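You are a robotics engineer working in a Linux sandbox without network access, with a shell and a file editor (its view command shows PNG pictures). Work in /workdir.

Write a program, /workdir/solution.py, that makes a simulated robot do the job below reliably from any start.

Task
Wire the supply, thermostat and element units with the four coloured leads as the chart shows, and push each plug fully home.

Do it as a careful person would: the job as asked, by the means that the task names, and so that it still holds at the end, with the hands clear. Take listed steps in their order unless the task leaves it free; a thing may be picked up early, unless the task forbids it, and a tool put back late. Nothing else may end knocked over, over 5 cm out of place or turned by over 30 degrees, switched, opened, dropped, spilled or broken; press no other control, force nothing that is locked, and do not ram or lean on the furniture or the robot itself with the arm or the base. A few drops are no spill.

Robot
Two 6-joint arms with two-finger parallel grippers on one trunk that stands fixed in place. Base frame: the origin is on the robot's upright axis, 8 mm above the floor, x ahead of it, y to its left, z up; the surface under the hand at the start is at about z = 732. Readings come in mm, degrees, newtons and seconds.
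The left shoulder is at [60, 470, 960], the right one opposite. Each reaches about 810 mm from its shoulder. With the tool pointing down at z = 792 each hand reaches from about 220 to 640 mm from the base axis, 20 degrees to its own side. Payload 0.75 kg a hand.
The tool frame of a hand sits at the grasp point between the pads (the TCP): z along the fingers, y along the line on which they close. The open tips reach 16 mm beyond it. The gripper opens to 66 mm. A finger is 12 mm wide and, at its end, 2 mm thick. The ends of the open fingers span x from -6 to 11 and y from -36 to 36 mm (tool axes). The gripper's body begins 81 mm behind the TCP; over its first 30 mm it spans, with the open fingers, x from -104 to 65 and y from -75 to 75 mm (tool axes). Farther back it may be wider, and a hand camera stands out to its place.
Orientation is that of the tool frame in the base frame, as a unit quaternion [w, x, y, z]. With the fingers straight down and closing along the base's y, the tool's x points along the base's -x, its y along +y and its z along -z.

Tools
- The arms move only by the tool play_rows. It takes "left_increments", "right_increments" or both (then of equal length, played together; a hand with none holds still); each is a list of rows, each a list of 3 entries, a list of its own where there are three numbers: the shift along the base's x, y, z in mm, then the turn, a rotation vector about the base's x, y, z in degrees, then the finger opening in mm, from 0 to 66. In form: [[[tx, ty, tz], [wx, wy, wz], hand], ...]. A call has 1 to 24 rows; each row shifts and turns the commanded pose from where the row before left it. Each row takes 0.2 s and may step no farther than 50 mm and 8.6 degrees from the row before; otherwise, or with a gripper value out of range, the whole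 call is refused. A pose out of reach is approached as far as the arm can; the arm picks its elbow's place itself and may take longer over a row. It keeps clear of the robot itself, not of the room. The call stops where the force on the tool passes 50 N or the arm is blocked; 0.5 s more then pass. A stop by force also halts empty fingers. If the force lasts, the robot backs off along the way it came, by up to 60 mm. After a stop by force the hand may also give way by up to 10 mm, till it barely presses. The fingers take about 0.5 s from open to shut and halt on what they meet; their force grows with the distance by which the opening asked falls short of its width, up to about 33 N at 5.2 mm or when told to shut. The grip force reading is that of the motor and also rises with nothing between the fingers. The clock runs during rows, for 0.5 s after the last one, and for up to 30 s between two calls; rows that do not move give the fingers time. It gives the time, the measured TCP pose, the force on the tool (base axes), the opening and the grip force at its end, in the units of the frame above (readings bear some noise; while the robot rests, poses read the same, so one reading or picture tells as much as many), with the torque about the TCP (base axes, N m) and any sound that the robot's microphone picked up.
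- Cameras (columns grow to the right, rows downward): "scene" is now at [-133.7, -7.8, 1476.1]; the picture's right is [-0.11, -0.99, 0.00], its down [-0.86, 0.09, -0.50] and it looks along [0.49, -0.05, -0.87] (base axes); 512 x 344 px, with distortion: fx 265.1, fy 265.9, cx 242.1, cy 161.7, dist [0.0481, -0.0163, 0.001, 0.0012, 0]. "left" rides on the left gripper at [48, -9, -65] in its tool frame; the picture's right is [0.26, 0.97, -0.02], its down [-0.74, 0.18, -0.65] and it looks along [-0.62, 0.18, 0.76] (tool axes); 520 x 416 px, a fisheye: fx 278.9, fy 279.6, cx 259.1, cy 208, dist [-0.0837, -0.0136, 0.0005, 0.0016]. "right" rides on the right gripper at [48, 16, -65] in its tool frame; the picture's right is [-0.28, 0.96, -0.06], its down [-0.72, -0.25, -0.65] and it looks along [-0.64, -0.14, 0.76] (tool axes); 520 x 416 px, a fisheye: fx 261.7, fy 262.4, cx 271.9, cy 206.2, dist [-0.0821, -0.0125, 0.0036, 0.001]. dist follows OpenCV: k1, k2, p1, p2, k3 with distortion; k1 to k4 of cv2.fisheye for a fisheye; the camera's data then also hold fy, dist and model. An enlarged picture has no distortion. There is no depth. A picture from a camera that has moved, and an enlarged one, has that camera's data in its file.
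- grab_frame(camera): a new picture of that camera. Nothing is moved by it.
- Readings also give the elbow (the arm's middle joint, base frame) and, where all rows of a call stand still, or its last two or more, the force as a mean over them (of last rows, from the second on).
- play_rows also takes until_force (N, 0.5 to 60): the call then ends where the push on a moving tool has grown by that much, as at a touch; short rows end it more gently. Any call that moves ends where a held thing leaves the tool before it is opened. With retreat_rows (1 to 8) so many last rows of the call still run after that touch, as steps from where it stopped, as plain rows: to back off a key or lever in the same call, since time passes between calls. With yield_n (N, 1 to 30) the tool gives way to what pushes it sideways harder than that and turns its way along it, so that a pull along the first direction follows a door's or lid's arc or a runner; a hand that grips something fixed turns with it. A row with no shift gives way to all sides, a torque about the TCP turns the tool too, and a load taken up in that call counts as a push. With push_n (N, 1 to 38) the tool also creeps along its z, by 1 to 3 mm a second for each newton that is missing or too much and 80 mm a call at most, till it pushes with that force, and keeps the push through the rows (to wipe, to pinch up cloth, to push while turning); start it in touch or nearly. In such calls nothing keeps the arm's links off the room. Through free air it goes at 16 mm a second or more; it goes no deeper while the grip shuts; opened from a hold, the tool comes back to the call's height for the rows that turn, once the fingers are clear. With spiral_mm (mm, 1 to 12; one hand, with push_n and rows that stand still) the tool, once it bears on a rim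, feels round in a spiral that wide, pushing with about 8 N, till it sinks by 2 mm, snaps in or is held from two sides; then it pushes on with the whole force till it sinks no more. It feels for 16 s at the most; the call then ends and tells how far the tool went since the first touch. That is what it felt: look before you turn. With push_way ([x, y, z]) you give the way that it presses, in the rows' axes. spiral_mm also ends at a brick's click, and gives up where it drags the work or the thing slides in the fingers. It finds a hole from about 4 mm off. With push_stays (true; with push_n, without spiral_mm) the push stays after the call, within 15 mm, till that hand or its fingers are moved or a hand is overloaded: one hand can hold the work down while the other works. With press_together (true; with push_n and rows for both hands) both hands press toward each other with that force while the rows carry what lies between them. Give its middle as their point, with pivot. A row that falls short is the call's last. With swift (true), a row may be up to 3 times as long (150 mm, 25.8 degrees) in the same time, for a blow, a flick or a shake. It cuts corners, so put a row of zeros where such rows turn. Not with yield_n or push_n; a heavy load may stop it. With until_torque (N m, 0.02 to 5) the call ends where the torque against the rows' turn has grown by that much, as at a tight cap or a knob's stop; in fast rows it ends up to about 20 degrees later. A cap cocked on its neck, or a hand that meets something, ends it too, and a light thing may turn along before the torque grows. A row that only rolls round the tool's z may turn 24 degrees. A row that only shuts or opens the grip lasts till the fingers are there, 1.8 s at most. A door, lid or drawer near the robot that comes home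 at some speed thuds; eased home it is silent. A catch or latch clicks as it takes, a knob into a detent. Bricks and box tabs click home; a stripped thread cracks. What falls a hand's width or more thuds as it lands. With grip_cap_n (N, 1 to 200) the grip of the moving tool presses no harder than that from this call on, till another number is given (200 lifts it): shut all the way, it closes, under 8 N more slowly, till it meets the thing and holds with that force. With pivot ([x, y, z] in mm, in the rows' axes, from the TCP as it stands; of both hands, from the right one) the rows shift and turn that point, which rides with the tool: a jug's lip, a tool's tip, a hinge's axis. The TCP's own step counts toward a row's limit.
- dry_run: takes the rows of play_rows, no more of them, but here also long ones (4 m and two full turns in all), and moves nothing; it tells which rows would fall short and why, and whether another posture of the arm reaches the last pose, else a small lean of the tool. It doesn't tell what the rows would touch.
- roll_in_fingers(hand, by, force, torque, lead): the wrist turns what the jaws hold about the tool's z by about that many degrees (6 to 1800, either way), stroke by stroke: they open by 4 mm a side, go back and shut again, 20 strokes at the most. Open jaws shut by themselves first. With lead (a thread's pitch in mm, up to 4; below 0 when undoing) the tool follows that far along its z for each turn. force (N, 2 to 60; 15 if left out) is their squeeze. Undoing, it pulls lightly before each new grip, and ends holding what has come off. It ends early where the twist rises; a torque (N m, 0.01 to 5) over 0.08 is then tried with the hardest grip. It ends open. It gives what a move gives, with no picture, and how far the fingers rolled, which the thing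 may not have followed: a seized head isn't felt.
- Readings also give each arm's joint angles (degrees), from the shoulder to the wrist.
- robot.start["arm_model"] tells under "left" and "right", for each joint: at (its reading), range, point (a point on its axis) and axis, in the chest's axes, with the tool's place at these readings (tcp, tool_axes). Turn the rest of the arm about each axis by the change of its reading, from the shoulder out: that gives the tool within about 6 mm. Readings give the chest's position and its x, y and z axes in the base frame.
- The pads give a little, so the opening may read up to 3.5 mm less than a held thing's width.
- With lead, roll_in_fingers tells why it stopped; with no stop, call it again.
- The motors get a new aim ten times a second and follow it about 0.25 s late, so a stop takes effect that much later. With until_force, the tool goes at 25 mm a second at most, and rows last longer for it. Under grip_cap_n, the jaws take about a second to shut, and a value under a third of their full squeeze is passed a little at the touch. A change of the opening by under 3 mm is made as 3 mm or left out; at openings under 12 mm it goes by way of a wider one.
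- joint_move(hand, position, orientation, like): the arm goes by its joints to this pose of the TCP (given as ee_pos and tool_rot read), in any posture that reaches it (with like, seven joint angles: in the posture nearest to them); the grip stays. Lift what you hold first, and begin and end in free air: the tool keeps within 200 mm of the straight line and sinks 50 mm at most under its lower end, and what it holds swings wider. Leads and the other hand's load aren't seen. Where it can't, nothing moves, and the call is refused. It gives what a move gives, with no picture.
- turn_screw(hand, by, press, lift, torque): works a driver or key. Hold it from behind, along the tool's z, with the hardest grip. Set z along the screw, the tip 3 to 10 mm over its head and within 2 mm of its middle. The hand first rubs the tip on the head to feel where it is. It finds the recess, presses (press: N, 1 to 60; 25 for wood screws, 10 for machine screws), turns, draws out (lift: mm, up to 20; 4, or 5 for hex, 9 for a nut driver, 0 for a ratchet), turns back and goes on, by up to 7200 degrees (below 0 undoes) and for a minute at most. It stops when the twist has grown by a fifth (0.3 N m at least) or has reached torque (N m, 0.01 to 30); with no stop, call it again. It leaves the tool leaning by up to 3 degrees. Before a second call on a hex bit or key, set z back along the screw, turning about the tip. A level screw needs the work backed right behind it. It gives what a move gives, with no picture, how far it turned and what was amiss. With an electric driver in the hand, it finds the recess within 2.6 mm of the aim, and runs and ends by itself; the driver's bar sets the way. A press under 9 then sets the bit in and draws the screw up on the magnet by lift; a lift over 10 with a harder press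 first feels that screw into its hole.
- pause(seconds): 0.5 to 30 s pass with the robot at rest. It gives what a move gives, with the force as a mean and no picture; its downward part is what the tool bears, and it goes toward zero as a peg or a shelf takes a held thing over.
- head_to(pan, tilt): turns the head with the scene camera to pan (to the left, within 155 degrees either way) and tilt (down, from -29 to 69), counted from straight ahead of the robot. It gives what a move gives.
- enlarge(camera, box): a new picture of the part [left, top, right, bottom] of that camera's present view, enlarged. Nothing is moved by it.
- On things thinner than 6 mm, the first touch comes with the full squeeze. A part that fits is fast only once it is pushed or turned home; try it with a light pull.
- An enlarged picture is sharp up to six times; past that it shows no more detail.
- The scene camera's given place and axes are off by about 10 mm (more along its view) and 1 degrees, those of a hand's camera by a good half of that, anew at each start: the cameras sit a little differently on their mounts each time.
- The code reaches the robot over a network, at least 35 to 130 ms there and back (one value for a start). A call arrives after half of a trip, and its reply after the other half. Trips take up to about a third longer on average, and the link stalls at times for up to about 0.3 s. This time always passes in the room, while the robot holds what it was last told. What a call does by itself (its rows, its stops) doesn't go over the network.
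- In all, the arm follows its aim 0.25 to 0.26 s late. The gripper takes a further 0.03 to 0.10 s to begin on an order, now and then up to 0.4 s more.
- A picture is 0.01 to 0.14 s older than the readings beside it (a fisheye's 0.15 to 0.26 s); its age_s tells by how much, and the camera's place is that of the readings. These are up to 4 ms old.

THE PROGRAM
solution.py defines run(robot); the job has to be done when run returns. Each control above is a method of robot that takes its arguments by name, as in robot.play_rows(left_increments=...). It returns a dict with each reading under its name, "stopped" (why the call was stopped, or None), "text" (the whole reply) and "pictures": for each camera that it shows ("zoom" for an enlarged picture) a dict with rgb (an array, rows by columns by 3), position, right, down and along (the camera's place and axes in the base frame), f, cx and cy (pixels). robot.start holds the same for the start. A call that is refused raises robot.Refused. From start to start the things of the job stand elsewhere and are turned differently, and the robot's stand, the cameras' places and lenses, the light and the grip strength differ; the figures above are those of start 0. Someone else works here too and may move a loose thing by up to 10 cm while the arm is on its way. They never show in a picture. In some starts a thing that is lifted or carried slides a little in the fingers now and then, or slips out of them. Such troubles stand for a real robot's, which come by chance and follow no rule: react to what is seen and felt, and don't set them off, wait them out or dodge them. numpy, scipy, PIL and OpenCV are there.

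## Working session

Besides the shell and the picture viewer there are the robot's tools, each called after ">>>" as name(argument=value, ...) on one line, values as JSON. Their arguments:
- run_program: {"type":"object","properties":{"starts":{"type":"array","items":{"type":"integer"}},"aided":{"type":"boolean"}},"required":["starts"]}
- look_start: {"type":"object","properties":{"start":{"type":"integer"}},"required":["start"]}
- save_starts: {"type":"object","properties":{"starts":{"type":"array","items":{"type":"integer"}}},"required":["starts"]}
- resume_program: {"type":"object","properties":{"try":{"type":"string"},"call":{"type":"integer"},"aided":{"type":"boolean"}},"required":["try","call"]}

Start 0 reads:
time_s: 0.0
left_ee_pos: [368.6, 194.6, 1002.3]
left_tool_rot: [-0.006, 0.002, 1.0, 0.004]
left_ft_force: [0.8, -0.9, -1.1]
left_moment: [0.04, -0.02, 0.01]
left_width: 66.0
left_gripper_force: 0.1
left_joint angles: [41.7, 11.7, 0.0, 85.9, 0.1, 83.3, 41.4]
left_elbow: [149.1, 391.0, 1242.0]
right_ee_pos: [274.7, -87.1, 1072.7]
right_tool_rot: [-0.004, -0.003, 1.0, -0.008]
right_ft_force: [0.9, 0.5, -0.1]
right_moment: [-0.02, -0.01, -0.01]
right_width: 66.0
right_gripper_force: 0.1
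right_joint angles: [60.7, 17.2, 0.0, 64.4, 0.1, 99.4, 60.4]
right_elbow: [130.9, -343.1, 1228.8]
chest position: [-0.1, 0.0, 959.9]
chest axes: [[1.0, 0.0, 0.0], [0.0, 1.0, 0.0], [0.0, 0.0, 1.0]]
head pan, tilt: [-6.1, 60.3]
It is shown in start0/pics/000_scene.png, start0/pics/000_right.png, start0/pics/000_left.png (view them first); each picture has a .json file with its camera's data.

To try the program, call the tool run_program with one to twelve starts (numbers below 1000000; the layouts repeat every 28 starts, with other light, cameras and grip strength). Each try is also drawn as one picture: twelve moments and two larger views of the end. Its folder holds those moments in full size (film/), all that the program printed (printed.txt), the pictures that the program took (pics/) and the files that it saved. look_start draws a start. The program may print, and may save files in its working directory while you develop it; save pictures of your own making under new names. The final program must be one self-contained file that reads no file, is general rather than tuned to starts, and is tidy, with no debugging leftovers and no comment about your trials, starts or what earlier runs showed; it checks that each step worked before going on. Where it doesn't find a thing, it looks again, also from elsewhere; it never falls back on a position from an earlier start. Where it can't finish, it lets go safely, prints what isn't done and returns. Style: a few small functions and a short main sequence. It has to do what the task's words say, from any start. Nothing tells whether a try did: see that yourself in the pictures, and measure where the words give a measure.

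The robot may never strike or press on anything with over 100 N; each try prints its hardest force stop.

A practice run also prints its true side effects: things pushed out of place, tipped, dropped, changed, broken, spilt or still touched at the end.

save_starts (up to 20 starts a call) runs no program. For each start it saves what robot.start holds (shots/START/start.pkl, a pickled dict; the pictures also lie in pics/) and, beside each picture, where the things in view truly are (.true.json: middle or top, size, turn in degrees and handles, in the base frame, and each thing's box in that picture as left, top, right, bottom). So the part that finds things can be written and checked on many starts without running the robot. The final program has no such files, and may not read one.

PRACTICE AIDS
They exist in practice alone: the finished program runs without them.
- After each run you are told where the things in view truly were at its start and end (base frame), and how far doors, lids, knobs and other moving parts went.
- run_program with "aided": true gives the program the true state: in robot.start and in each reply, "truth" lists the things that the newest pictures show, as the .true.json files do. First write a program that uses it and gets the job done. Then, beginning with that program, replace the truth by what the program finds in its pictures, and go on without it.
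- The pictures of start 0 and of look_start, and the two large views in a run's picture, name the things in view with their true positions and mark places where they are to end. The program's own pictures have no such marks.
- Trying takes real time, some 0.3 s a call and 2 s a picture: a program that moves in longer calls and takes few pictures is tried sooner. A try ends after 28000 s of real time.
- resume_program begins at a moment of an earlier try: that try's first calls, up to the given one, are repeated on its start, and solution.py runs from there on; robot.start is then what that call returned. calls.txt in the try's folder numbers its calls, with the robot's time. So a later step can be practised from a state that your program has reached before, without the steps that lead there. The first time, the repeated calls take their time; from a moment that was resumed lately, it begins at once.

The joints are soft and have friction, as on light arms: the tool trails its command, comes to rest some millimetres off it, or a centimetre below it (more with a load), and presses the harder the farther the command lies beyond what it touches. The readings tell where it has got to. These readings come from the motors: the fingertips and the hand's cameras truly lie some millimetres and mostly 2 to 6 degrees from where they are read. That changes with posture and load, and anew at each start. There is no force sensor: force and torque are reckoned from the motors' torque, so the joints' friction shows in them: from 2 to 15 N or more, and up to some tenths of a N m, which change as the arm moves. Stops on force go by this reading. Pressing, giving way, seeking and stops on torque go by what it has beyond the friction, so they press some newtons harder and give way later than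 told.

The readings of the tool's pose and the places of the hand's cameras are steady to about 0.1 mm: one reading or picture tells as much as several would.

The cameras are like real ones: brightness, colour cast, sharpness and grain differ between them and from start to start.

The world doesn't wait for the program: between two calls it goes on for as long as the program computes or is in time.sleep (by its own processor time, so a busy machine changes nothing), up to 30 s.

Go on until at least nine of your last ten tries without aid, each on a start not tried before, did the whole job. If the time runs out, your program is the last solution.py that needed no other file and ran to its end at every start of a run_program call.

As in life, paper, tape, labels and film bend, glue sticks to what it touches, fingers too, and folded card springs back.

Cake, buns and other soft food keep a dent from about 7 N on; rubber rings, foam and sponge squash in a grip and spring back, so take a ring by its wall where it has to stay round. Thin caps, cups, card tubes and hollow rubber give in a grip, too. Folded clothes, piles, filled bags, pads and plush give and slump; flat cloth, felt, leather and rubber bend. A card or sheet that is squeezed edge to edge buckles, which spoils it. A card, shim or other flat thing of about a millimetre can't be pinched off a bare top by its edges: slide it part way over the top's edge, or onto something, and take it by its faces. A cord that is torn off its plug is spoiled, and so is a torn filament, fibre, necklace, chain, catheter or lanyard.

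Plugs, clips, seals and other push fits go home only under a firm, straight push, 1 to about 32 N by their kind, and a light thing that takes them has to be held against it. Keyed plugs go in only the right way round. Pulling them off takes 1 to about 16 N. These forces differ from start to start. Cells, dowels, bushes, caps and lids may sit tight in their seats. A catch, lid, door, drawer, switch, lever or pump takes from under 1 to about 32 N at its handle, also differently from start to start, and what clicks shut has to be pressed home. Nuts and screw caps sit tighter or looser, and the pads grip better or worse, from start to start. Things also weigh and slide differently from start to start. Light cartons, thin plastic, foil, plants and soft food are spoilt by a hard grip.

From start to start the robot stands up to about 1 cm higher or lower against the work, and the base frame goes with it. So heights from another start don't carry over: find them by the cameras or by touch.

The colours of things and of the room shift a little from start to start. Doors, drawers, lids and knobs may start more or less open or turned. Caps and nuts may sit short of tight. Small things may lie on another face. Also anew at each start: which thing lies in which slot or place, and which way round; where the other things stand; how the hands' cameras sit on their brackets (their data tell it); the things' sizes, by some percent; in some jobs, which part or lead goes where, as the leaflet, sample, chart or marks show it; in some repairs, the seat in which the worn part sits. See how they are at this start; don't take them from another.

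```bash
cd /workdir && ls -laR . | head -50 && cat start0/pics/*.json | head -150; nproc; free -g; python3 -c "import cv2,scipy,numpy;print(cv2.__version__,scipy.__version__,numpy.__version__)"; pip list 2>/dev/null
```

```text
.:
total 16
drwxr-xr-x  4 agent agent 4096 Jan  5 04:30 .
drwxr-xr-x 22 root  root  4096 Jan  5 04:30 ..
drwxr-xr-x  2 agent agent 4096 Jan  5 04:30 pics
drwxr-xr-x  3 agent agent 4096 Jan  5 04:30 start0

./pics:
total 8
drwxr-xr-x 2 agent agent 4096 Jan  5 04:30 .
drwxr-xr-x 4 agent agent 4096 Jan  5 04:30 ..

./start0:
total 12
drwxr-xr-x 3 agent agent 4096 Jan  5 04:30 .
drwxr-xr-x 4 agent agent 4096 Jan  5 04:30 ..
drwxr-xr-x 2 agent agent 4096 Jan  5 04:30 pics

./start0/pics:
total 928
drwxr-xr-x 2 agent agent   4096 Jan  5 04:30 .
drwxr-xr-x 3 agent agent   4096 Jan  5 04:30 ..
-rw-r--r-- 1 agent agent    272 Jan  1  1970 000_left.json
-rw-r--r-- 1 agent agent 324499 Jan  1  1970 000_left.png
-rw-r--r-- 1 agent agent    271 Jan  1  1970 000_right.json
-rw-r--r-- 1 agent agent 351139 Jan  1  1970 000_right.png
-rw-r--r-- 1 agent agent    273 Jan  1  1970 000_scene.json
-rw-r--r-- 1 agent agent 249579 Jan  1  1970 000_scene.png
{"position": [322.5, 185.4, 1069.7], "right": [-0.2558, 0.9661, 0.0333], "down": [0.7484, 0.176, 0.6393], "along": [0.6118, 0.1885, -0.7682], "f": 278.9, "cx": 259.1, "cy": 208.0, "fy": 279.6, "dist": [-0.0837, -0.0136, 0.0005, 0.0016], "model": "fisheye", "age_s": 0.225}{"position": [226.0, -70.5, 1137.1], "right": [0.2773, 0.9597, 0.0461], "down": [0.7226, -0.2398, 0.6483], "along": [0.6332, -0.1465, -0.76], "f": 261.7, "cx": 271.9, "cy": 206.2, "fy": 262.4, "dist": [-0.0821, -0.0125, 0.0036, 0.001], "model": "fisheye", "age_s": 0.205}{"position": [-133.7, -7.8, 1476.1], "right": [-0.1058, -0.9944, 0.0], "down": [-0.8638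, 0.0919, -0.4954], "along": [0.4926, -0.0524, -0.8687], "f": 265.1, "cx": 242.1, "cy": 161.7, "fy": 265.9, "dist": [0.0481, -0.0163, 0.001, 0.0012, 0], "model": "radial", "age_s": 0.03}2
               total        used        free      shared  buff/cache   available
Mem:               3           0           3           0           0           3
Swap:              0           0           0
4.12.0 1.16.1 2.3.5
```

View /workdir/start0/pics/000_scene.png

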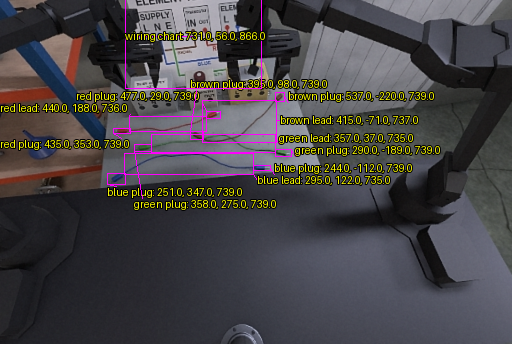

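View /workdir/start0/pics/000_right.png

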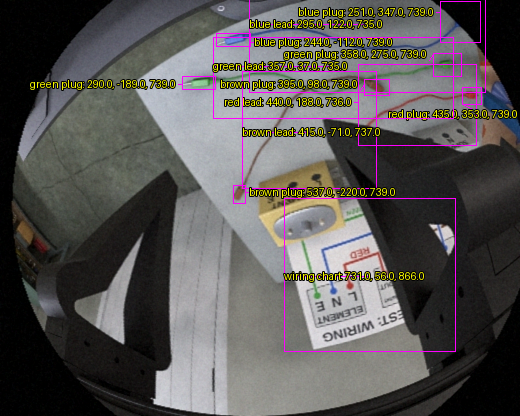

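View /workdir/start0/pics/000_left.png

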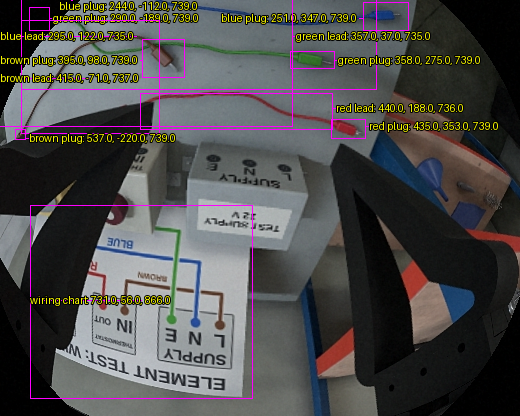

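>>> save_starts(starts=[0,1,2,3,4,5,6,7,8,9,10,11,12,13])

```text
shots/0: start.pkl, pics/000_scene.true.json, pics/000_right.true.json, pics/000_left.true.json
shots/1: start.pkl, pics/000_scene.true.json, pics/000_right.true.json, pics/000_left.true.json
shots/2: start.pkl, pics/000_scene.true.json, pics/000_right.true.json, pics/000_left.true.json
shots/3: start.pkl, pics/000_scene.true.json, pics/000_right.true.json, pics/000_left.true.json
shots/4: start.pkl, pics/000_scene.true.json, pics/000_right.true.json, pics/000_left.true.json
shots/5: start.pkl, pics/000_scene.true.json, pics/000_right.true.json, pics/000_left.true.json
shots/6: start.pkl, pics/000_scene.true.json, pics/000_right.true.json, pics/000_left.true.json
shots/7: start.pkl, pics/000_scene.true.json, pics/000_right.true.json, pics/000_left.true.json
shots/8: start.pkl, pics/000_scene.true.json, pics/000_right.true.json, pics/000_left.true.json
shots/9: start.pkl, pics/000_scene.true.json, pics/000_right.true.json, pics/000_left.true.json
shots/10: start.pkl, pics/000_scene.true.json, pics/000_right.true.json, pics/000_left.true.json
shots/11: start.pkl, pics/000_scene.true.json, pics/000_right.true.json, pics/000_left.true.json
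shots/12: start.pkl, pics/000_scene.true.json, pics/000_right.true.json, pics/000_left.true.json
shots/13: start.pkl, pics/000_scene.true.json, pics/000_right.true.json, pics/000_left.true.json
```

>>> look_start(start=1)

```text
time_s: 0.0
left_ee_pos: [330.3, 123.5, 1004.0]
left_tool_rot: [-0.005, 0.002, 1.0, 0.007]
left_ft_force: [-0.3, 1.0, -0.4]
left_moment: [0.04, -0.04, -0.01]
left_width: 65.9
left_gripper_force: 0.0
left_joint angles: [52.0, 16.9, 0.0, 78.1, 0.0, 86.0, 51.7]
left_elbow: [149.1, 356.0, 1230.1]
right_ee_pos: [286.0, -208.6, 1114.3]
right_tool_rot: [-0.004, -0.001, 1.0, -0.006]
right_ft_force: [0.1, 0.3, -0.7]
right_moment: [0.02, 0.02, -0.01]
right_width: 65.9
right_gripper_force: 0.1
right_joint angles: [49.2, -1.2, 0.0, 81.1, -0.1, 101.0, 49.1]
right_elbow: [94.9, -430.1, 1260.9]
chest position: [0.0, -0.0, 960.0]
chest axes: [[1.0, 0.0, 0.0], [0.0, 1.0, 0.0], [0.0, 0.0, 1.0]]
head pan, tilt: [-13.3, 60.8]
pictures: runs/002_start1/pics/000_scene.png, runs/002_start1/pics/000_right.png, runs/002_start1/pics/000_left.png
```

```bash
cd /workdir; cat shots/0/pics/000_scene.true.json; echo; cat shots/0/pics/000_left.true.json; echo; python3 -c "
import pickle
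d=pickle.load(open('shots/0/start.pkl','rb'))
for k,v in d.items():
    if k=='pictures':
        for c,p in v.items(): print(c,{a:(b if a!='rgb' else b.shape) for a,b in p.items()})
    else: print(k,repr(v))
"; python3 -c "import sys;print(sys.version)"; python3 -c "help('modules')" 2>/dev/null | head -100; which gcc g++ cc; fc-list | head
```

```text
{"time_s": 0.0, "things": [{"name": "blue lead", "centre": [295.0, 122.0, 735.0], "corners": [[248.0, -84.0, 739.0], [248.0, -84.0, 739.0], [267.0, 323.0, 739.0], [267.0, 323.0, 739.0]], "top_z": 739.0, "box": [124, 153, 253, 174]}, {"name": "blue plug", "centre": [251.0, 347.0, 739.0], "size": [14.0, 14.0, 46.0], "yaw": -70.0, "tilt": 90, "foot_top_z": [732.0, 746.0], "box": [107, 173, 125, 184]}, {"name": "blue plug", "centre": [244.0, -112.0, 739.0], "size": [14.0, 14.0, 46.0], "yaw": -121.0, "tilt": 90, "foot_top_z": [732.0, 746.0], "box": [253, 165, 270, 170]}, {"name": "red lead", "centre": [440.0, 188.0, 736.0], "corners": [[434.0, 325.0, 739.0], [467.0, 55.0, 739.0], [467.0, 55.0, 739.0], [434.0, 325.0, 739.0]], "top_z": 740.0, "box": [129, 116, 206, 131]}, {"name": "red plug", "centre": [435.0, 353.0, 739.0], "size": [14.0, 14.0, 46.0], "yaw": -48.0, "tilt": 90, "foot_top_z": [732.0, 746.0], "box": [113, 128, 130, 133]}, {"name": "red plug", "centre": [477.0, 29.0, 739.0], "size": [14.0, 14.0, 46.0], "yaw": -163.0, "tilt": 90, "foot_top_z": [732.0, 746.0], "box": [206, 111, 220, 118]}, {"name": "green lead", "centre": [357.0, 37.0, 735.0], "corners": [[300.0, -162.0, 739.0], [300.0, -162.0, 739.0], [361.0, 247.0, 739.0], [361.0, 247.0, 739.0]], "top_z": 739.0, "box": [151, 134, 275, 152]}, {"name": "green plug", "centre": [358.0, 275.0, 739.0], "size": [14.0, 14.0, 46.0], "yaw": -10.0, "tilt": 90, "foot_top_z":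 [732.0, 746.0], "box": [134, 144, 151, 151]}, {"name": "green plug", "centre": [290.0, -189.0, 739.0], "size": [14.0, 14.0, 46.0], "yaw": -75.0, "tilt": 90, "foot_top_z": [732.0, 746.0], "box": [275, 149, 291, 156]}, {"name": "brown lead", "centre": [415.0, -71.0, 737.0], "corners": [[366.0, 60.0, 739.0], [517.0, -199.0, 739.0], [517.0, -199.0, 739.0], [377.0, 76.0, 739.0]], "top_z": 739.0, "box": [202, 100, 276, 142]}, {"name": "brown plug", "centre": [395.0, 98.0, 739.0], "size": [14.0, 14.0, 46.0], "yaw": -81.0, "tilt": 90, "foot_top_z": [732.0, 746.0], "box": [190, 131, 203, 139]}, {"name": "brown plug", "centre": [537.0, -220.0, 739.0], "size": [14.0, 14.0, 46.0], "yaw": -103.0, "tilt": 90, "foot_top_z": [732.0, 746.0], "box": [275, 92, 284, 101]}, {"name": "wiring chart", "centre": [731.0, 56.0, 866.0], "size": [424.0, 194.0, 268.0], "yaw": -85.0, "tilt": 0, "foot_top_z": [732.0, 1000.0], "box": [125, -19, 261, 88]}]}
{"time_s": 0.0, "things": [{"name": "blue lead", "centre": [295.0, 122.0, 735.0], "corners": [[248.0, -84.0, 739.0], [248.0, -84.0, 739.0], [267.0, 323.0, 739.0], [267.0, 323.0, 739.0]], "top_z": 739.0, "box": [21, -61, 376, 89]}, {"name": "blue plug", "centre": [251.0, 347.0, 739.0], "size": [14.0, 14.0, 46.0], "yaw": -70.0, "tilt": 90, "foot_top_z": [732.0, 746.0], "box": [363, 2, 408, 30]}, {"name": "blue plug", "centre": [244.0, -112.0, 739.0], "size": [14.0, 14.0, 46.0], "yaw": -121.0, "tilt": 90, "foot_top_z": [732.0, 746.0], "box": [59, -24, 85, -4]}, {"name": "red lead", "centre": [440.0, 188.0, 736.0], "corners": [[434.0, 325.0, 739.0], [467.0, 55.0, 739.0], [467.0, 55.0, 739.0], [434.0, 325.0, 739.0]], "top_z": 740.0, "box": [140, 93, 332, 129]}, {"name": "red plug", "centre": [435.0, 353.0, 739.0], "size": [14.0, 14.0, 46.0], "yaw": -48.0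, "tilt": 90, "foot_top_z": [732.0, 746.0], "box": [331, 119, 365, 138]}, {"name": "red plug", "centre": [477.0, 29.0, 739.0], "size": [14.0, 14.0, 46.0], "yaw": -163.0, "tilt": 90, "foot_top_z": [732.0, 746.0]}, {"name": "green lead", "centre": [357.0, 37.0, 735.0], "corners": [[300.0, -162.0, 739.0], [300.0, -162.0, 739.0], [361.0, 247.0, 739.0], [361.0, 247.0, 739.0]], "top_z": 739.0, "box": [-3, -52, 292, 126]}, {"name": "green plug", "centre": [358.0, 275.0, 739.0], "size": [14.0, 14.0, 46.0], "yaw": -10.0, "tilt": 90, "foot_top_z": [732.0, 746.0], "box": [290, 51, 334, 68]}, {"name": "green plug", "centre": [290.0, -189.0, 739.0], "size": [14.0, 14.0, 46.0], "yaw": -75.0, "tilt": 90, "foot_top_z": [732.0, 746.0], "box": [29, 7, 49, 30]}, {"name": "brown lead", "centre": [415.0, -71.0, 737.0], "corners": [[366.0, 60.0, 739.0], [517.0, -199.0, 739.0], [517.0, -199.0, 739.0], [377.0, 76.0, 739.0]], "top_z": 739.0, "box": [21, 20, 159, 133]}, {"name": "brown plug", "centre": [395.0, 98.0, 739.0], "size": [14.0, 14.0, 46.0], "yaw": -81.0, "tilt": 90, "foot_top_z": [732.0, 746.0], "box": [142, 39, 184, 77]}, {"name": "brown plug", "centre": [537.0, -220.0, 739.0], "size": [14.0, 14.0, 46.0], "yaw": -103.0, "tilt": 90, "foot_top_z": [732.0, 746.0], "box": [15, 129, 25, 139]}, {"name": "wiring chart", "centre": [731.0, 56.0, 866.0], "size": [424.0, 194.0, 268.0], "yaw": -85.0, "tilt": 0, "foot_top_z": [732.0, 1000.0], "box": [30, 205, 252, 398]}]}
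stopped None
text 'time_s: 0.0\nleft_ee_pos: [368.6, 194.6, 1002.3]\nleft_tool_rot: [-0.006, 0.002, 1.0, 0.004]\nleft_ft_force: [0.8, -0.9, -1.1]\nleft_moment: [0.04, -0.02, 0.01]\nleft_width: 66.0\nleft_gripper_force: 0.1\nleft_joint angles: [41.7, 11.7, 0.0, 85.9, 0.1, 83.3, 41.4]\nleft_elbow: [149.1, 391.0, 1242.0]\nright_ee_pos: [274.7, -87.1, 1072.7]\nright_tool_rot: [-0.004, -0.003, 1.0, -0.008]\nright_ft_force: [0.9, 0.5, -0.1]\nright_moment: [-0.02, -0.01, -0.01]\nright_width: 66.0\nright_gripper_force: 0.1\nright_joint angles: [60.7, 17.2, 0.0, 64.4, 0.1, 99.4, 60.4]\nright_elbow: [130.9, -343.1, 1228.8]\nchest position: [-0.1, 0.0, 959.9]\nchest axes: [[1.0, 0.0, 0.0], [0.0, 1.0, 0.0], [0.0, 0.0, 1.0]]\nhead pan, tilt: [-6.1, 60.3]'
time_s 0.0
left_ee_pos [368.6, 194.6, 1002.3]
left_tool_rot [-0.006, 0.002, 1.0, 0.004]
left_ft_force [0.8, -0.9, -1.1]
left_moment [0.04, -0.02, 0.01]
left_width 66.0
left_gripper_force 0.1
left_joint angles [41.7, 11.7, 0.0, 85.9, 0.1, 83.3, 41.4]
left_elbow [149.1, 391.0, 1242.0]
right_ee_pos [274.7, -87.1, 1072.7]
right_tool_rot [-0.004, -0.003, 1.0, -0.008]
right_ft_force [0.9, 0.5, -0.1]
right_moment [-0.02, -0.01, -0.01]
right_width 66.0
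right_gripper_force 0.1
right_joint angles [60.7, 17.2, 0.0, 64.4, 0.1, 99.4, 60.4]
right_elbow [130.9, -343.1, 1228.8]
chest position [-0.1, 0.0, 959.9]
chest axes [[1.0, 0.0, 0.0], [0.0, 1.0, 0.0], [0.0, 0.0, 1.0]]
head pan, tilt [-6.1, 60.3]
scene {'position': array([-133.7,   -7.8, 1476.1]), 'right': array([-0.1058, -0.9944,  0.    ]), 'down': array([-0.8638,  0.0919, -0.4954]), 'along': array([ 0.4926, -0.0524, -0.8687]), 'f': 265.1, 'cx': 242.1, 'cy': 161.7, 'fy': 265.9, 'dist': array([ 0.0481, -0.0163,  0.001 ,  0.0012,  0.    ]), 'model': 'radial', 'age_s': 0.03, 'rgb': (344, 512, 3)}
right {'position': array([ 226. ,  -70.5, 1137.1]), 'right': array([0.2773, 0.9597, 0.0461]), 'down': array([ 0.7226, -0.2398,  0.6483]), 'along': array([ 0.6332, -0.1465, -0.76  ]), 'f': 261.7, 'cx': 271.9, 'cy': 206.2, 'fy': 262.4, 'dist': array([-0.0821, -0.0125,  0.0036,  0.001 ]), 'model': 'fisheye', 'age_s': 0.205, 'rgb': (416, 520, 3)}
left {'position': array([ 322.5,  185.4, 1069.7]), 'right': array([-0.2558,  0.9661,  0.0333]), 'down': array([0.7484, 0.176 , 0.6393]), 'along': array([ 0.6118,  0.1885, -0.7682]), 'f': 278.9, 'cx': 259.1, 'cy': 208.0, 'fy': 279.6, 'dist': array([-0.0837, -0.0136,  0.0005,  0.0016]), 'model': 'fisheye', 'age_s': 0.225, 'rgb': (416, 520, 3)}
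arm_model {'left': {'at': [41.72, 11.7, 0.0, 85.88, 0.07, 83.31, 41.44], 'range': [[-175.0, 175.0], [-104.0, 70.0], [0.0, 0.0], [2.0, 178.0], [-175.0, 175.0], [-105.0, 126.0], [-175.0, 175.0]], 'point': [[60.0, 470.0, -48.1], [60.0, 470.0, 0.0], [60.0, 470.0, 0.0], [148.9, 390.7, 281.7], [296.9, 258.8, 255.3], [370.9, 192.8, 242.1], [369.6, 193.8, 137.4]], 'axis': [[0.0, 0.0, -1.0], [0.6654, 0.7465, 0.0], [0.0, 0.0, 0.0], [0.6654, 0.7465, 0.0], [-0.7399, 0.6596, 0.1319], [0.6653, 0.7466, -0.0011], [0.0123, -0.0094, 0.9999]], 'slides': [False, False, False, False, False, False, False], 'tcp': [368.5, 194.7, 42.4], 'tool_axes': [[-0.9999, 0.0037, 0.0116], [0.0039, 0.9999, 0.0094], [-0.0115, 0.0094, -0.9999]]}, 'right': {'at': [60.67, 17.24, 0.0, 64.41, 0.09, 99.39, 60.38], 'range': [[-175.0, 175.0], [-104.0, 70.0], [0.0, 0.0], [2.0, 178.0], [-175.0, 175.0], [-105.0, 126.0], [-175.0, 175.0]], 'point': [[60.0, -470.0, -48.0], [60.0, -470.0, 0.0], [60.0, -470.0, 0.0], [131.4, -342.9, 268.9], [228.3, -170.4, 297.9], [276.8, -84.1, 312.5], [275.7, -85.7, 207.7]], 'axis': [[0.0, 0.0, 1.0], [-0.8718, 0.4899, 0.0], [0.0, 0.0, 0.0], [-0.8718, 0.4899, 0.0], [0.4847, 0.8626, 0.1453], [-0.8719, 0.4897, 0.0015], [-0.0102, -0.015, -0.9998]], 'slides': [False, False, False, False, False, False, False], 'tcp': [274.8, -87.1, 112.7], 'tool_axes': [[-0.9999, -0.0044, 0.0095], [-0.0046, 0.9999, -0.015], [-0.0094, -0.015, -0.9998]]}}
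3.13.15 (main, Aug  5 2026, 12:25:43) [GCC 15.3.0]

Please wait a moment while I gather a list of all available modules...

OpenGL              _stat               fcntl               readline
PIL                 _statistics         filecmp             reprlib
__future__          _string             fileinput           resource
__hello__           _strptime           fnmatch             rlcompleter
__phello__          _struct             fractions           robot_link
_abc                _suggestions        fsspec              runpy
_aix_support        _symtable           ftplib              sched
_android_support    _sysconfig          functools           scipy
_apple_support      _sysconfigdata__linux_x86_64-linux-gnu gc                  secrets
_ast                _testbuffer         genericpath         select
_asyncio            _testcapi           getopt              selectors
_bisect             _testclinic         getpass             shelve
_blake2             _testclinic_limited gettext             shlex
_bz2                _testexternalinspection glfw                shutil
_codecs             _testimportmultiple glob                signal
_codecs_cn          _testinternalcapi   graphlib            site
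_codecs_hk          _testlimitedcapi    grp                 smtplib
_codecs_iso2022     _testmultiphase     gzip                socket
_codecs_jp          _testsinglephase    hashlib             socketserver
_codecs_kr          _thread             heapq               sqlite3
_codecs_tw          _threading_local    hmac                sre_compile
_collections        _tokenize           html                sre_constants
_collections_abc    _tracemalloc        http                sre_parse
_colorize           _typing             idlelib             ssl
_compat_pickle      _uuid               imaplib             stat
_compression        _warnings           importlib           statistics
_contextvars        _weakref            importlib_resources string
_csv                _weakrefset         inspect             stringprep
_ctypes             _xxtestfuzz         io                  struct
_ctypes_test        _zoneinfo           ipaddress           subprocess
_curses             abc                 itertools           symtable
_curses_panel       absl                json                sys
_datetime           antigravity         keyword             sysconfig
_dbm                argparse            linecache           syslog
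_decimal            array               locale              tabnanny
_elementtree        ast                 logging             tarfile
_functools          asyncio             lzma                tempfile
_gdbm               atexit              mailbox             termios
_hashlib            base64              marshal             test
_heapq              bdb                 math                textwrap
_imp                binascii            mimetypes           this
_interpchannels     bisect              mmap                threading
_interpqueues       builtins            modulefinder        time
_interpreters       bz2                 mujoco              timeit
_io                 cProfile            multiprocessing     tkinter
_ios_support        calendar            netrc               token
_json               cmath               ntpath              tokenize
_locale             cmd                 nturl2path          tomllib
_lsprof             code                numbers             trace
_lzma               codecs              numpy               traceback
_markupbase         codeop              opcode              tracemalloc
_md5                collections         operator            tty
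_multibytecodec     colorsys            optparse            turtle
_multiprocessing    compileall          os                  turtledemo
_opcode             concurrent          pathlib             types
_opcode_metadata    configparser        pdb                 typing
_operator           contextlib          pickle              typing_extensions
_osx_support        contextvars         pickletools         unicodedata
_pickle             copy                pkgutil             unittest
_posixshmem         copyreg             platform            urllib
_posixsubprocess    csv                 plistlib            uuid
_py_abc             ctypes              poplib              venv
_pydatetime         curses              posix               warnings
_pydecimal          cv2                 posixpath           wave
_pyio               dataclasses         pprint              weakref
_pylong             datetime            profile             webbrowser
_pyrepl             dbm                 pstats              wsgiref
_queue              decimal             pty                 xml
_random             difflib             pwd                 xmlrpc
_sha1               dis                 py_compile          xxlimited
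_sha2               doctest             pyclbr              xxlimited_35
_sha3               email               pydoc               xxsubtype
_signal             encodings           pydoc_data          zipapp
_sitebuiltins       ensurepip           pyexpat             zipfile
_socket             enum                queue               zipimport
_sqlite3            errno               quopri              zipp
_sre                etils               random              zlib
_ssl                faulthandler        re                  zoneinfo

Enter any module name to get more help.  Or, type "modules spam" to search
for modules whose name or summary contain the string "spam".
which: no gcc in (/usr/local/sbin:/usr/local/bin:/usr/sbin:/usr/bin:/sbin:/bin)
which: no g++ in (/usr/local/sbin:/usr/local/bin:/usr/sbin:/usr/bin:/sbin:/bin)
which: no cc in (/usr/local/sbin:/usr/local/bin:/usr/sbin:/usr/bin:/sbin:/bin)
bash: fc-list: command not found
```

>>> save_starts(starts=[14,15,16,17,18,19,20,21,22,23,24,25,26,27])

```text
shots/14: start.pkl, pics/000_scene.true.json, pics/000_right.true.json, pics/000_left.true.json
shots/15: start.pkl, pics/000_scene.true.json, pics/000_right.true.json, pics/000_left.true.json
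shots/16: start.pkl, pics/000_scene.true.json, pics/000_right.true.json, pics/000_left.true.json
shots/17: start.pkl, pics/000_scene.true.json, pics/000_right.true.json, pics/000_left.true.json
shots/18: start.pkl, pics/000_scene.true.json, pics/000_right.true.json, pics/000_left.true.json
shots/19: start.pkl, pics/000_scene.true.json, pics/000_right.true.json, pics/000_left.true.json
shots/20: start.pkl, pics/000_scene.true.json, pics/000_right.true.json, pics/000_left.true.json
shots/21: start.pkl, pics/000_scene.true.json, pics/000_right.true.json, pics/000_left.true.json
shots/22: start.pkl, pics/000_scene.true.json, pics/000_right.true.json, pics/000_left.true.json
shots/23: start.pkl, pics/000_scene.true.json, pics/000_right.true.json, pics/000_left.true.json
shots/24: start.pkl, pics/000_scene.true.json, pics/000_right.true.json, pics/000_left.true.json
shots/25: start.pkl, pics/000_scene.true.json, pics/000_right.true.json, pics/000_left.true.json
shots/26: start.pkl, pics/000_scene.true.json, pics/000_right.true.json, pics/000_left.true.json
shots/27: start.pkl, pics/000_scene.true.json, pics/000_right.true.json, pics/000_left.true.json
```

```bash
cd /workdir && mkdir -p dev view && cat > dev/m1.py <<'E'
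import pickle,cv2,numpy as np,json
for cam in ['scene','left','right']:
  for part in range(2):
    ims=[]
    for s in range(part*12,part*12+12):
        d=pickle.load(open(f'shots/{s}/start.pkl','rb'))
        im=d['pictures'][cam]['rgb'][:,:,::-1].copy()
        print(s,cam,im.shape,d['pictures'][cam]['f'],d['pictures'][cam].get('model'),d['pictures'][cam]['position'], d['head pan, tilt'])
        im=cv2.resize(im,(512,344) if cam=='scene' else (500,400))
        cv2.putText(im,str(s),(5,20),0,0.7,(0,255,255),2)
        ims.append(im)
    cv2.imwrite(f'view/{cam}{part}.png',np.vstack([np.hstack(ims[i:i+4]) for i in range(0,12,4)]))
E
python3 dev/m1.py | grep -v right; python3 - <<'E'
import json
for s in range(28):
    t=json.load(open(f'/workdir/shots/{s}/pics/000_scene.true.json'))['things']
    print(s,' '.join(f"{x['name'][:3]}({x['centre'][0]:.0f},{x['centre'][1]:.0f})" for x in t if 'plug' in x['name']), [(x['name'],x['centre'],x['size'],x['yaw'],x['foot_top_z']) for x in t if 'plug' not in x['name'] and 'lead' not in x['name']], [x['size'] for x in t if 'plug' in x['name']][0])
E
```

```text
0 scene (344, 512, 3) 265.1 radial [-133.7   -7.8 1476.1] [-6.1, 60.3]
1 scene (344, 512, 3) 234.7 radial [-135.9  -16.7 1475.4] [-13.3, 60.8]
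2 scene (344, 512, 3) 214.0 radial [-119.8   20.7 1494.7] [13.4, 47.3]
3 scene (344, 512, 3) 192.0 radial [-119.1   20.3 1495.6] [13.0, 46.8]
4 scene (344, 512, 3) 238.2 radial [-127.   -17.7 1484.5] [-12.4, 54.1]
5 scene (344, 512, 3) 240.6 radial [-134.   -14.6 1476.7] [-11.3, 59.8]
6 scene (344, 512, 3) 227.8 radial [-1.2840e+02 -1.2000e+00  1.4809e+03] [-0.8, 56.7]
7 scene (344, 512, 3) 200.5 radial [-120.4  -24.1 1495.1] [-15.6, 47.1]
8 scene (344, 512, 3) 258.8 radial [-121.9  -18.4 1491. ] [-12.2, 49.7]
9 scene (344, 512, 3) 232.0 radial [-129.3   -5.8 1480.2] [-4.3, 57.2]
10 scene (344, 512, 3) 260.0 radial [-122.2    3.2 1488.1] [2.1, 51.6]
11 scene (344, 512, 3) 214.7 radial [-142.8   24.1 1471.5] [20.6, 64.0]
12 scene (344, 512, 3) 243.0 radial [-135.7  -19.2 1476.2] [-15.1, 60.2]
13 scene (344, 512, 3) 252.7 radial [-121.7   -7.2 1489.1] [-4.8, 50.9]
14 scene (344, 512, 3) 258.5 radial [-129.8    6.5 1479.6] [4.8, 57.6]
15 scene (344, 512, 3) 250.7 radial [-1.2150e+02  3.0000e-01  1.4891e+03] [0.2, 51.0]
16 scene (344, 512, 3) 203.3 radial [-137.2  -24.  1476.1] [-18.9, 60.3]
17 scene (344, 512, 3) 244.9 radial [-129.7   -7.3 1479.8] [-5.4, 57.4]
18 scene (344, 512, 3) 213.8 radial [-132.2  -16.3 1478.8] [-12.3, 58.3]
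19 scene (344, 512, 3) 202.9 radial [-115.2  -13.8 1499.9] [-8.6, 44.1]
20 scene (344, 512, 3) 203.5 radial [-132.2  -20.3 1479.7] [-15.1, 57.6]
21 scene (344, 512, 3) 206.2 radial [-132.6   -1.9 1476.7] [-1.4, 59.8]
22 scene (344, 512, 3) 204.9 radial [-116.1    7.  1497.1] [4.4, 45.8]
23 scene (344, 512, 3) 233.8 radial [-120.3   -9.3 1491.2] [-6.2, 49.6]
0 left (416, 520, 3) 278.9 fisheye [ 322.5  185.4 1069.7] [-6.1, 60.3]
1 left (416, 520, 3) 274.2 fisheye [ 283.3  106.6 1072.8] [-13.3, 60.8]
2 left (416, 520, 3) 264.5 fisheye [ 229.2   67.7 1124.5] [13.4, 47.3]
3 left (416, 520, 3) 263.4 fisheye [ 269.5  142.  1149.5] [13.0, 46.8]
4 left (416, 520, 3) 255.4 fisheye [ 283.5   98.6 1090.5] [-12.4, 54.1]
5 left (416, 520, 3) 260.8 fisheye [ 283.8  116.  1097.9] [-11.3, 59.8]
6 left (416, 520, 3) 278.5 fisheye [ 278.7  115.1 1115.4] [-0.8, 56.7]
7 left (416, 520, 3) 266.9 fisheye [ 274.9  130.5 1074.3] [-15.6, 47.1]
8 left (416, 520, 3) 257.5 fisheye [ 267.2  136.5 1063.2] [-12.2, 49.7]
9 left (416, 520, 3) 276.9 fisheye [ 309.6  195.5 1097.4] [-4.3, 57.2]
10 left (416, 520, 3) 261.5 fisheye [ 257.5  164.9 1161.2] [2.1, 51.6]
11 left (416, 520, 3) 273.1 fisheye [ 320.3  179.5 1096.5] [20.6, 64.0]
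12 left (416, 520, 3) 273.1 fisheye [ 304.7   28.4 1077.4] [-15.1, 60.2]
13 left (416, 520, 3) 262.3 fisheye [ 265.1  144.  1102.9] [-4.8, 50.9]
14 left (416, 520, 3) 272.6 fisheye [ 287.3   81.3 1060.8] [4.8, 57.6]
15 left (416, 520, 3) 274.4 fisheye [ 323.1  165.3 1082.9] [0.2, 51.0]
16 left (416, 520, 3) 263.2 fisheye [ 280.5  101.9 1115.6] [-18.9, 60.3]
17 left (416, 520, 3) 281.4 fisheye [ 295.3   62.8 1077.1] [-5.4, 57.4]
18 left (416, 520, 3) 259.3 fisheye [ 251.4  170.4 1184.9] [-12.3, 58.3]
19 left (416, 520, 3) 255.8 fisheye [ 292.7   76.8 1066.2] [-8.6, 44.1]
20 left (416, 520, 3) 257.2 fisheye [ 342.1  208.1 1077.2] [-15.1, 57.6]
21 left (416, 520, 3) 280.7 fisheye [ 286.1   86.5 1068.8] [-1.4, 59.8]
22 left (416, 520, 3) 261.1 fisheye [ 214.4  106.4 1152. ] [4.4, 45.8]
23 left (416, 520, 3) 264.0 fisheye [ 286.5  234.1 1134.7] [-6.2, 49.6]
0 blu(251,347) blu(244,-112) red(435,353) red(477,29) gre(358,275) gre(290,-189) bro(395,98) bro(537,-220) [('wiring chart', [731.0, 56.0, 866.0], [424.0, 194.0, 268.0], -85.0, [732.0, 1000.0])] [14.0, 14.0, 46.0]
1 blu(219,131) blu(248,-327) red(300,169) red(329,-132) gre(475,238) gre(433,-222) bro(448,37) bro(362,-343) [] [13.0, 13.0, 43.0]
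2 blu(294,231) blu(249,-212) red(317,166) red(288,-143) gre(421,291) gre(297,-178) bro(476,88) bro(397,-267) [('wiring chart', [739.0, -68.0, 875.0], [445.0, 204.0, 281.0], -97.0, [734.0, 1015.0])] [14.0, 14.0, 45.0]
3 blu(301,282) blu(250,-164) red(407,291) red(428,-40) gre(363,234) gre(304,-209) bro(443,168) bro(385,-171) [('wiring chart', [707.0, -117.0, 889.0], [441.0, 202.0, 278.0], -96.0, [750.0, 1028.0])] [14.0, 14.0, 45.0]
4 blu(271,209) blu(291,-257) red(361,72) red(337,-211) gre(350,234) gre(496,-235) bro(468,246) bro(484,-128) [] [13.0, 13.0, 44.0]
5 blu(298,271) blu(237,-194) red(361,296) red(244,-6) gre(339,216) gre(263,-271) bro(445,186) bro(308,-167) [] [14.0, 14.0, 45.0]
6 blu(318,274) blu(250,-196) red(363,192) red(333,-134) gre(517,221) gre(329,-201) bro(399,254) bro(461,-130) [] [13.0, 13.0, 43.0]
7 blu(235,248) blu(234,-223) red(246,210) red(286,-110) gre(292,161) gre(391,-277) bro(447,173) bro(420,-201) [] [13.0, 13.0, 44.0]
8 blu(262,190) blu(257,-273) red(364,92) red(322,-231) gre(328,281) gre(406,-181) bro(379,82) bro(449,-252) [] [13.0, 13.0, 43.0]
9 blu(280,266) blu(478,-159) red(251,220) red(280,-90) gre(401,277) gre(329,-183) bro(472,167) bro(404,-210) [] [13.0, 13.0, 43.0]
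10 blu(305,322) blu(270,-103) red(384,256) red(330,-58) gre(229,236) gre(504,-123) bro(396,187) bro(405,-155) [] [14.0, 14.0, 46.0]
11 blu(192,217) blu(318,-216) red(317,149) red(275,-129) gre(354,259) gre(507,-166) bro(315,296) bro(415,-60) [] [13.0, 13.0, 44.0]
12 blu(286,138) blu(306,-330) red(336,100) red(277,-226) gre(384,187) gre(351,-298) bro(408,170) bro(432,-210) [('wiring chart', [747.0, -60.0, 889.0], [449.0, 206.0, 283.0], -94.0, [747.0, 1031.0])] [14.0, 14.0, 44.0]
13 blu(232,198) blu(233,-233) red(504,189) red(395,-92) gre(358,297) gre(369,-193) bro(401,118) bro(483,-242) [] [13.0, 13.0, 43.0]
14 blu(260,237) blu(252,-227) red(299,163) red(268,-151) gre(375,155) gre(501,-264) bro(399,256) bro(404,-116) [('wiring chart', [712.0, 93.0, 859.0], [403.0, 185.0, 254.0], -80.0, [732.0, 986.0])] [13.0, 13.0, 43.0]
15 blu(229,279) blu(204,-173) red(320,250) red(317,-55) gre(443,285) gre(416,-193) bro(456,180) bro(436,-147) [('wiring chart', [705.0, 12.0, 883.0], [441.0, 202.0, 279.0], -89.0, [744.0, 1022.0])] [14.0, 14.0, 46.0]
16 blu(288,257) blu(221,-176) red(340,179) red(331,-152) gre(377,193) gre(412,-264) bro(475,109) bro(436,-278) [] [13.0, 13.0, 44.0]
17 blu(262,165) blu(319,-254) red(335,168) red(318,-157) gre(437,205) gre(506,-269) bro(511,13) bro(438,-346) [] [13.0, 13.0, 44.0]
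18 blu(194,169) blu(261,-289) red(348,214) red(293,-103) gre(252,289) gre(362,-189) bro(378,211) bro(381,-124) [] [13.0, 13.0, 44.0]
19 blu(333,207) blu(300,-225) red(363,194) red(359,-49) gre(516,225) gre(447,-254) bro(420,227) bro(403,-132) [] [13.0, 13.0, 43.0]
20 blu(282,212) blu(260,-254) red(442,249) red(426,-52) gre(339,213) gre(369,-233) bro(463,160) bro(448,-221) [] [14.0, 14.0, 45.0]
21 blu(277,151) blu(183,-313) red(410,21) red(270,-265) gre(480,193) gre(431,-290) bro(378,199) bro(361,-188) [('wiring chart', [718.0, -12.0, 860.0], [389.0, 178.0, 246.0], -92.0, [737.0, 983.0])] [13.0, 13.0, 43.0]
22 blu(331,256) blu(285,-200) red(343,210) red(288,-94) gre(419,293) gre(423,-173) bro(440,124) bro(382,-170) [] [14.0, 14.0, 45.0]
23 blu(280,264) blu(290,-156) red(415,169) red(486,-132) gre(442,324) gre(398,-138) bro(498,250) bro(442,-64) [] [14.0, 14.0, 46.0]
24 blu(291,346) blu(289,-99) red(432,322) red(308,35) gre(322,281) gre(330,-143) bro(528,315) bro(432,-59) [] [13.0, 13.0, 43.0]
25 blu(319,196) blu(321,-249) red(306,-2) red(284,-333) gre(449,209) gre(371,-257) bro(469,108) bro(352,-222) [] [14.0, 14.0, 45.0]
26 blu(303,298) blu(291,-193) red(242,246) red(251,-69) gre(323,214) gre(397,-242) bro(472,90) bro(361,-268) [] [13.0, 13.0, 44.0]
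27 blu(386,263) blu(317,-198) red(524,242) red(463,-35) gre(539,224) gre(441,-220) bro(481,123) bro(380,-215) [] [14.0, 14.0, 45.0]
```

View /workdir/view/scene0.png

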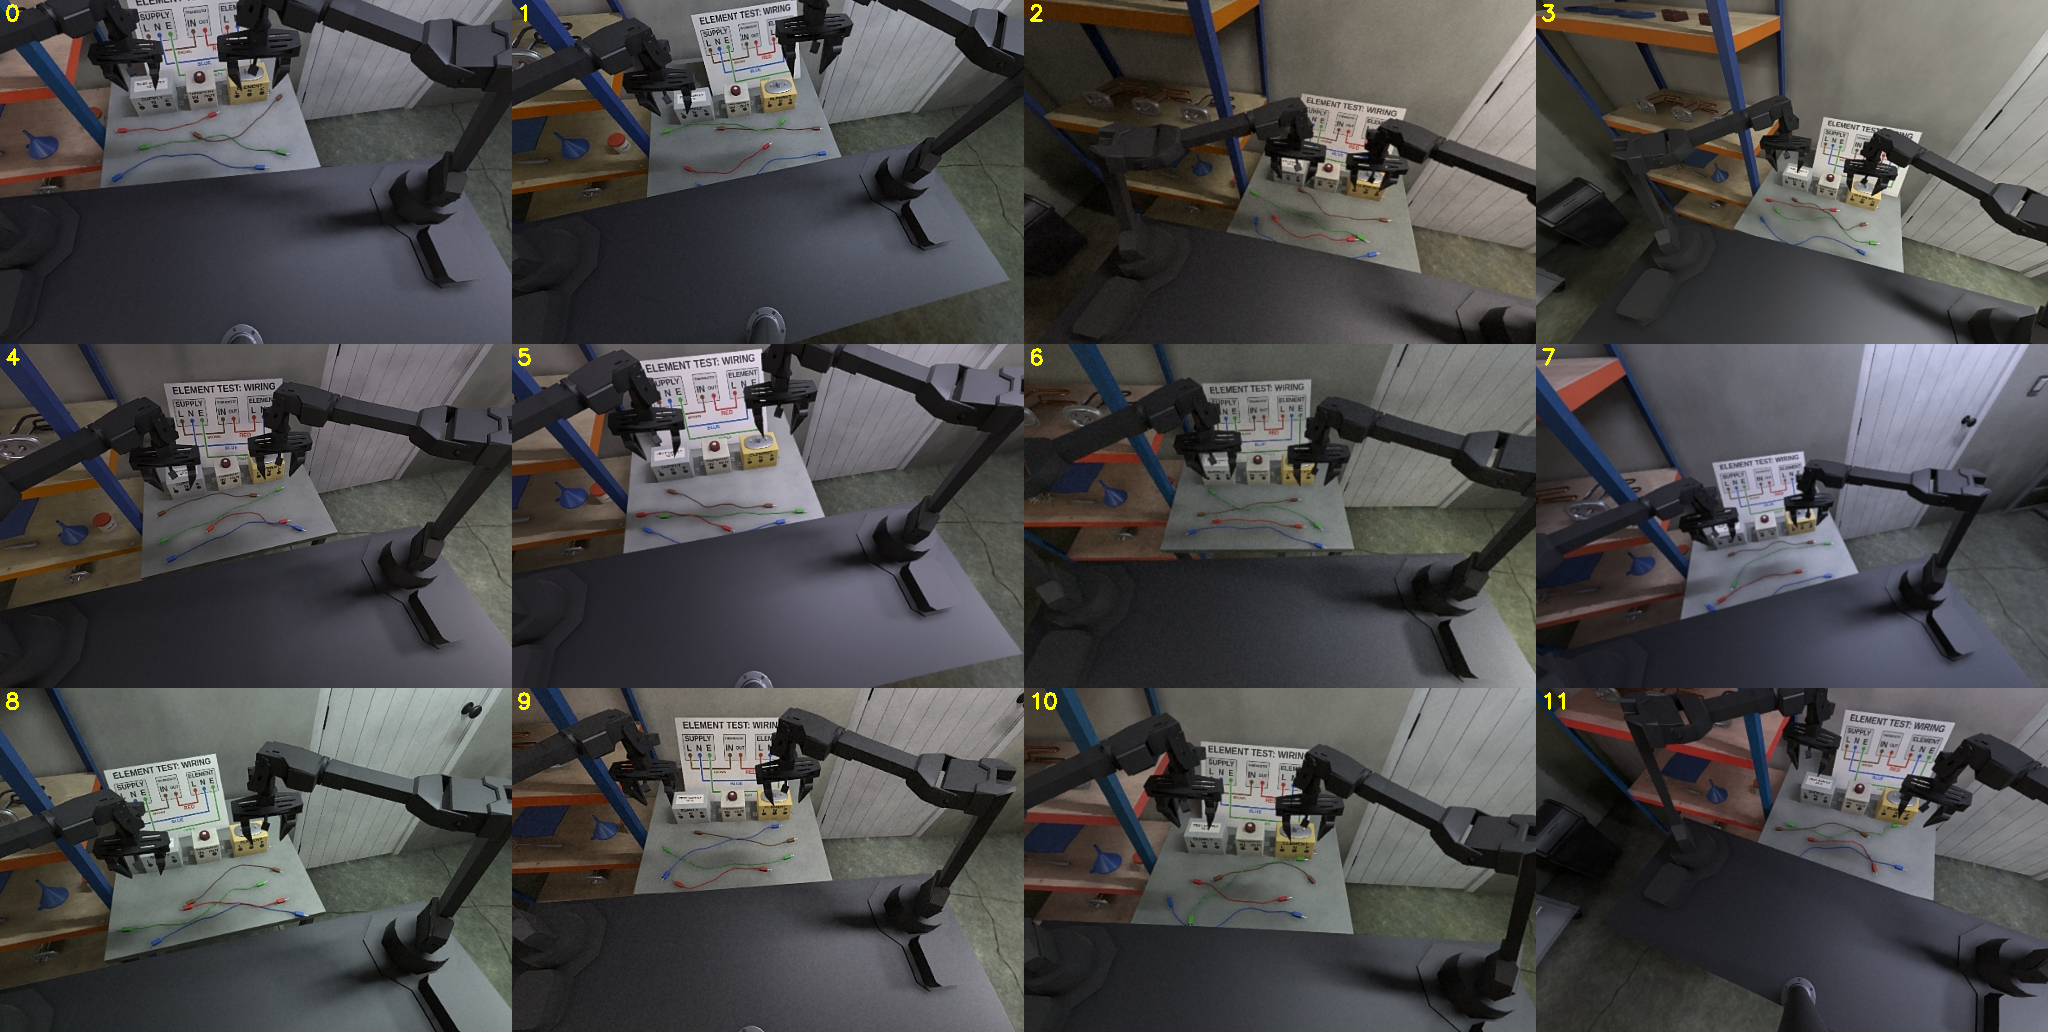

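```bash
cd /workdir && cat > solution.py <<'E'
import numpy as np, pickle, cv2
from scipy.spatial.transform import Rotation as Rot
LOG=[]
def R_of(q): return Rot.from_quat([q[1],q[2],q[3],q[0]]).as_matrix()
DOWN=np.diag([-1.,1,-1])
def ori(yaw,tilt): return Rot.from_euler('z',yaw,degrees=True).as_matrix()@Rot.from_euler('y',-tilt,degrees=True).as_matrix()@DOWN
def run(robot):
    st=robot.start
    cmd={h:[np.array(st[h+'_ee_pos']),R_of(st[h+'_tool_rot'])] for h in('left','right')}
    def log(n,r):
        LOG.append((n,r)); print('==',n); print(r['text']); print(list(r.keys()),{k:v['rgb'].shape for k,v in r['pictures'].items()})
        return r
    def go(h,p,R,w=66,n=None):
        d=np.array(p)-cmd[h][0]; rv=Rot.from_matrix(R@cmd[h][1].T).as_rotvec(degrees=True)
        n=n or int(max(np.linalg.norm(d)/30,np.linalg.norm(rv)/7,1))+1
        r=robot.play_rows(**{h+'_increments':[[list(d/n),list(rv/n),w]]*n})
        cmd[h]=[np.array(p,float),R]
        log(f'go {h} {p}',r)
        print('ERR',np.array(r[h+'_ee_pos'])-p,Rot.from_matrix(R_of(r[h+'_tool_rot'])@R.T).as_rotvec(degrees=True))
        return r
    try:
        go('left',[300,380,1000],ori(0,0))
        go('right',[300,-380,1000],ori(0,0))
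        r=log('head',robot.head_to(pan=0,tilt=50))
        r=log('grab',robot.grab_frame(camera='scene'))
        c=r['pictures']['scene']
        def px(P):
            d=np.array(P)-c['position']; z=d@c['along']
            return np.array([c['cx']+c['f']*(d@c['right'])/z,c['cy']+c['f']*(d@c['down'])/z])
        for P,s in [([620,50,780],80),([730,50,880],75),([620,170,770],32),([620,50,770],32),([620,-80,770],32),([350,50,735],130),([350,250,735],60),([300,-380,1080],70)]:
            u=px(P)
            log('enl',robot.enlarge(camera='scene',box=[int(u[0]-s),int(u[1]-s*.67),int(u[0]+s),int(u[1]+s*.67)]))
        go('left',[450,180,880],ori(0,0))
        go('left',[470,180,830],ori(0,20))
        go('left',[510,180,800],ori(0,20))
        log('enl',robot.enlarge(camera='left',box=[160,60,360,220]))
        go('right',[450,-80,880],ori(0,0))
        go('right',[510,-80,800],ori(0,20))
        go('right',[510,-80,800],ori(0,20),w=14,n=4)
        go('right',[510,-80,800],ori(0,20),w=0,n=4)
        log('enl',robot.enlarge(camera='right',box=[160,60,360,220]))
        log('pause',robot.pause(seconds=0.5))
        print(robot.dry_run(left_increments=[[[0,0,100],[0,0,90],66],[[400,0,0],[0,0,0],66]]))
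    finally:
        pickle.dump(LOG,open('log.pkl','wb'))
E
```

```text
(no output)
```

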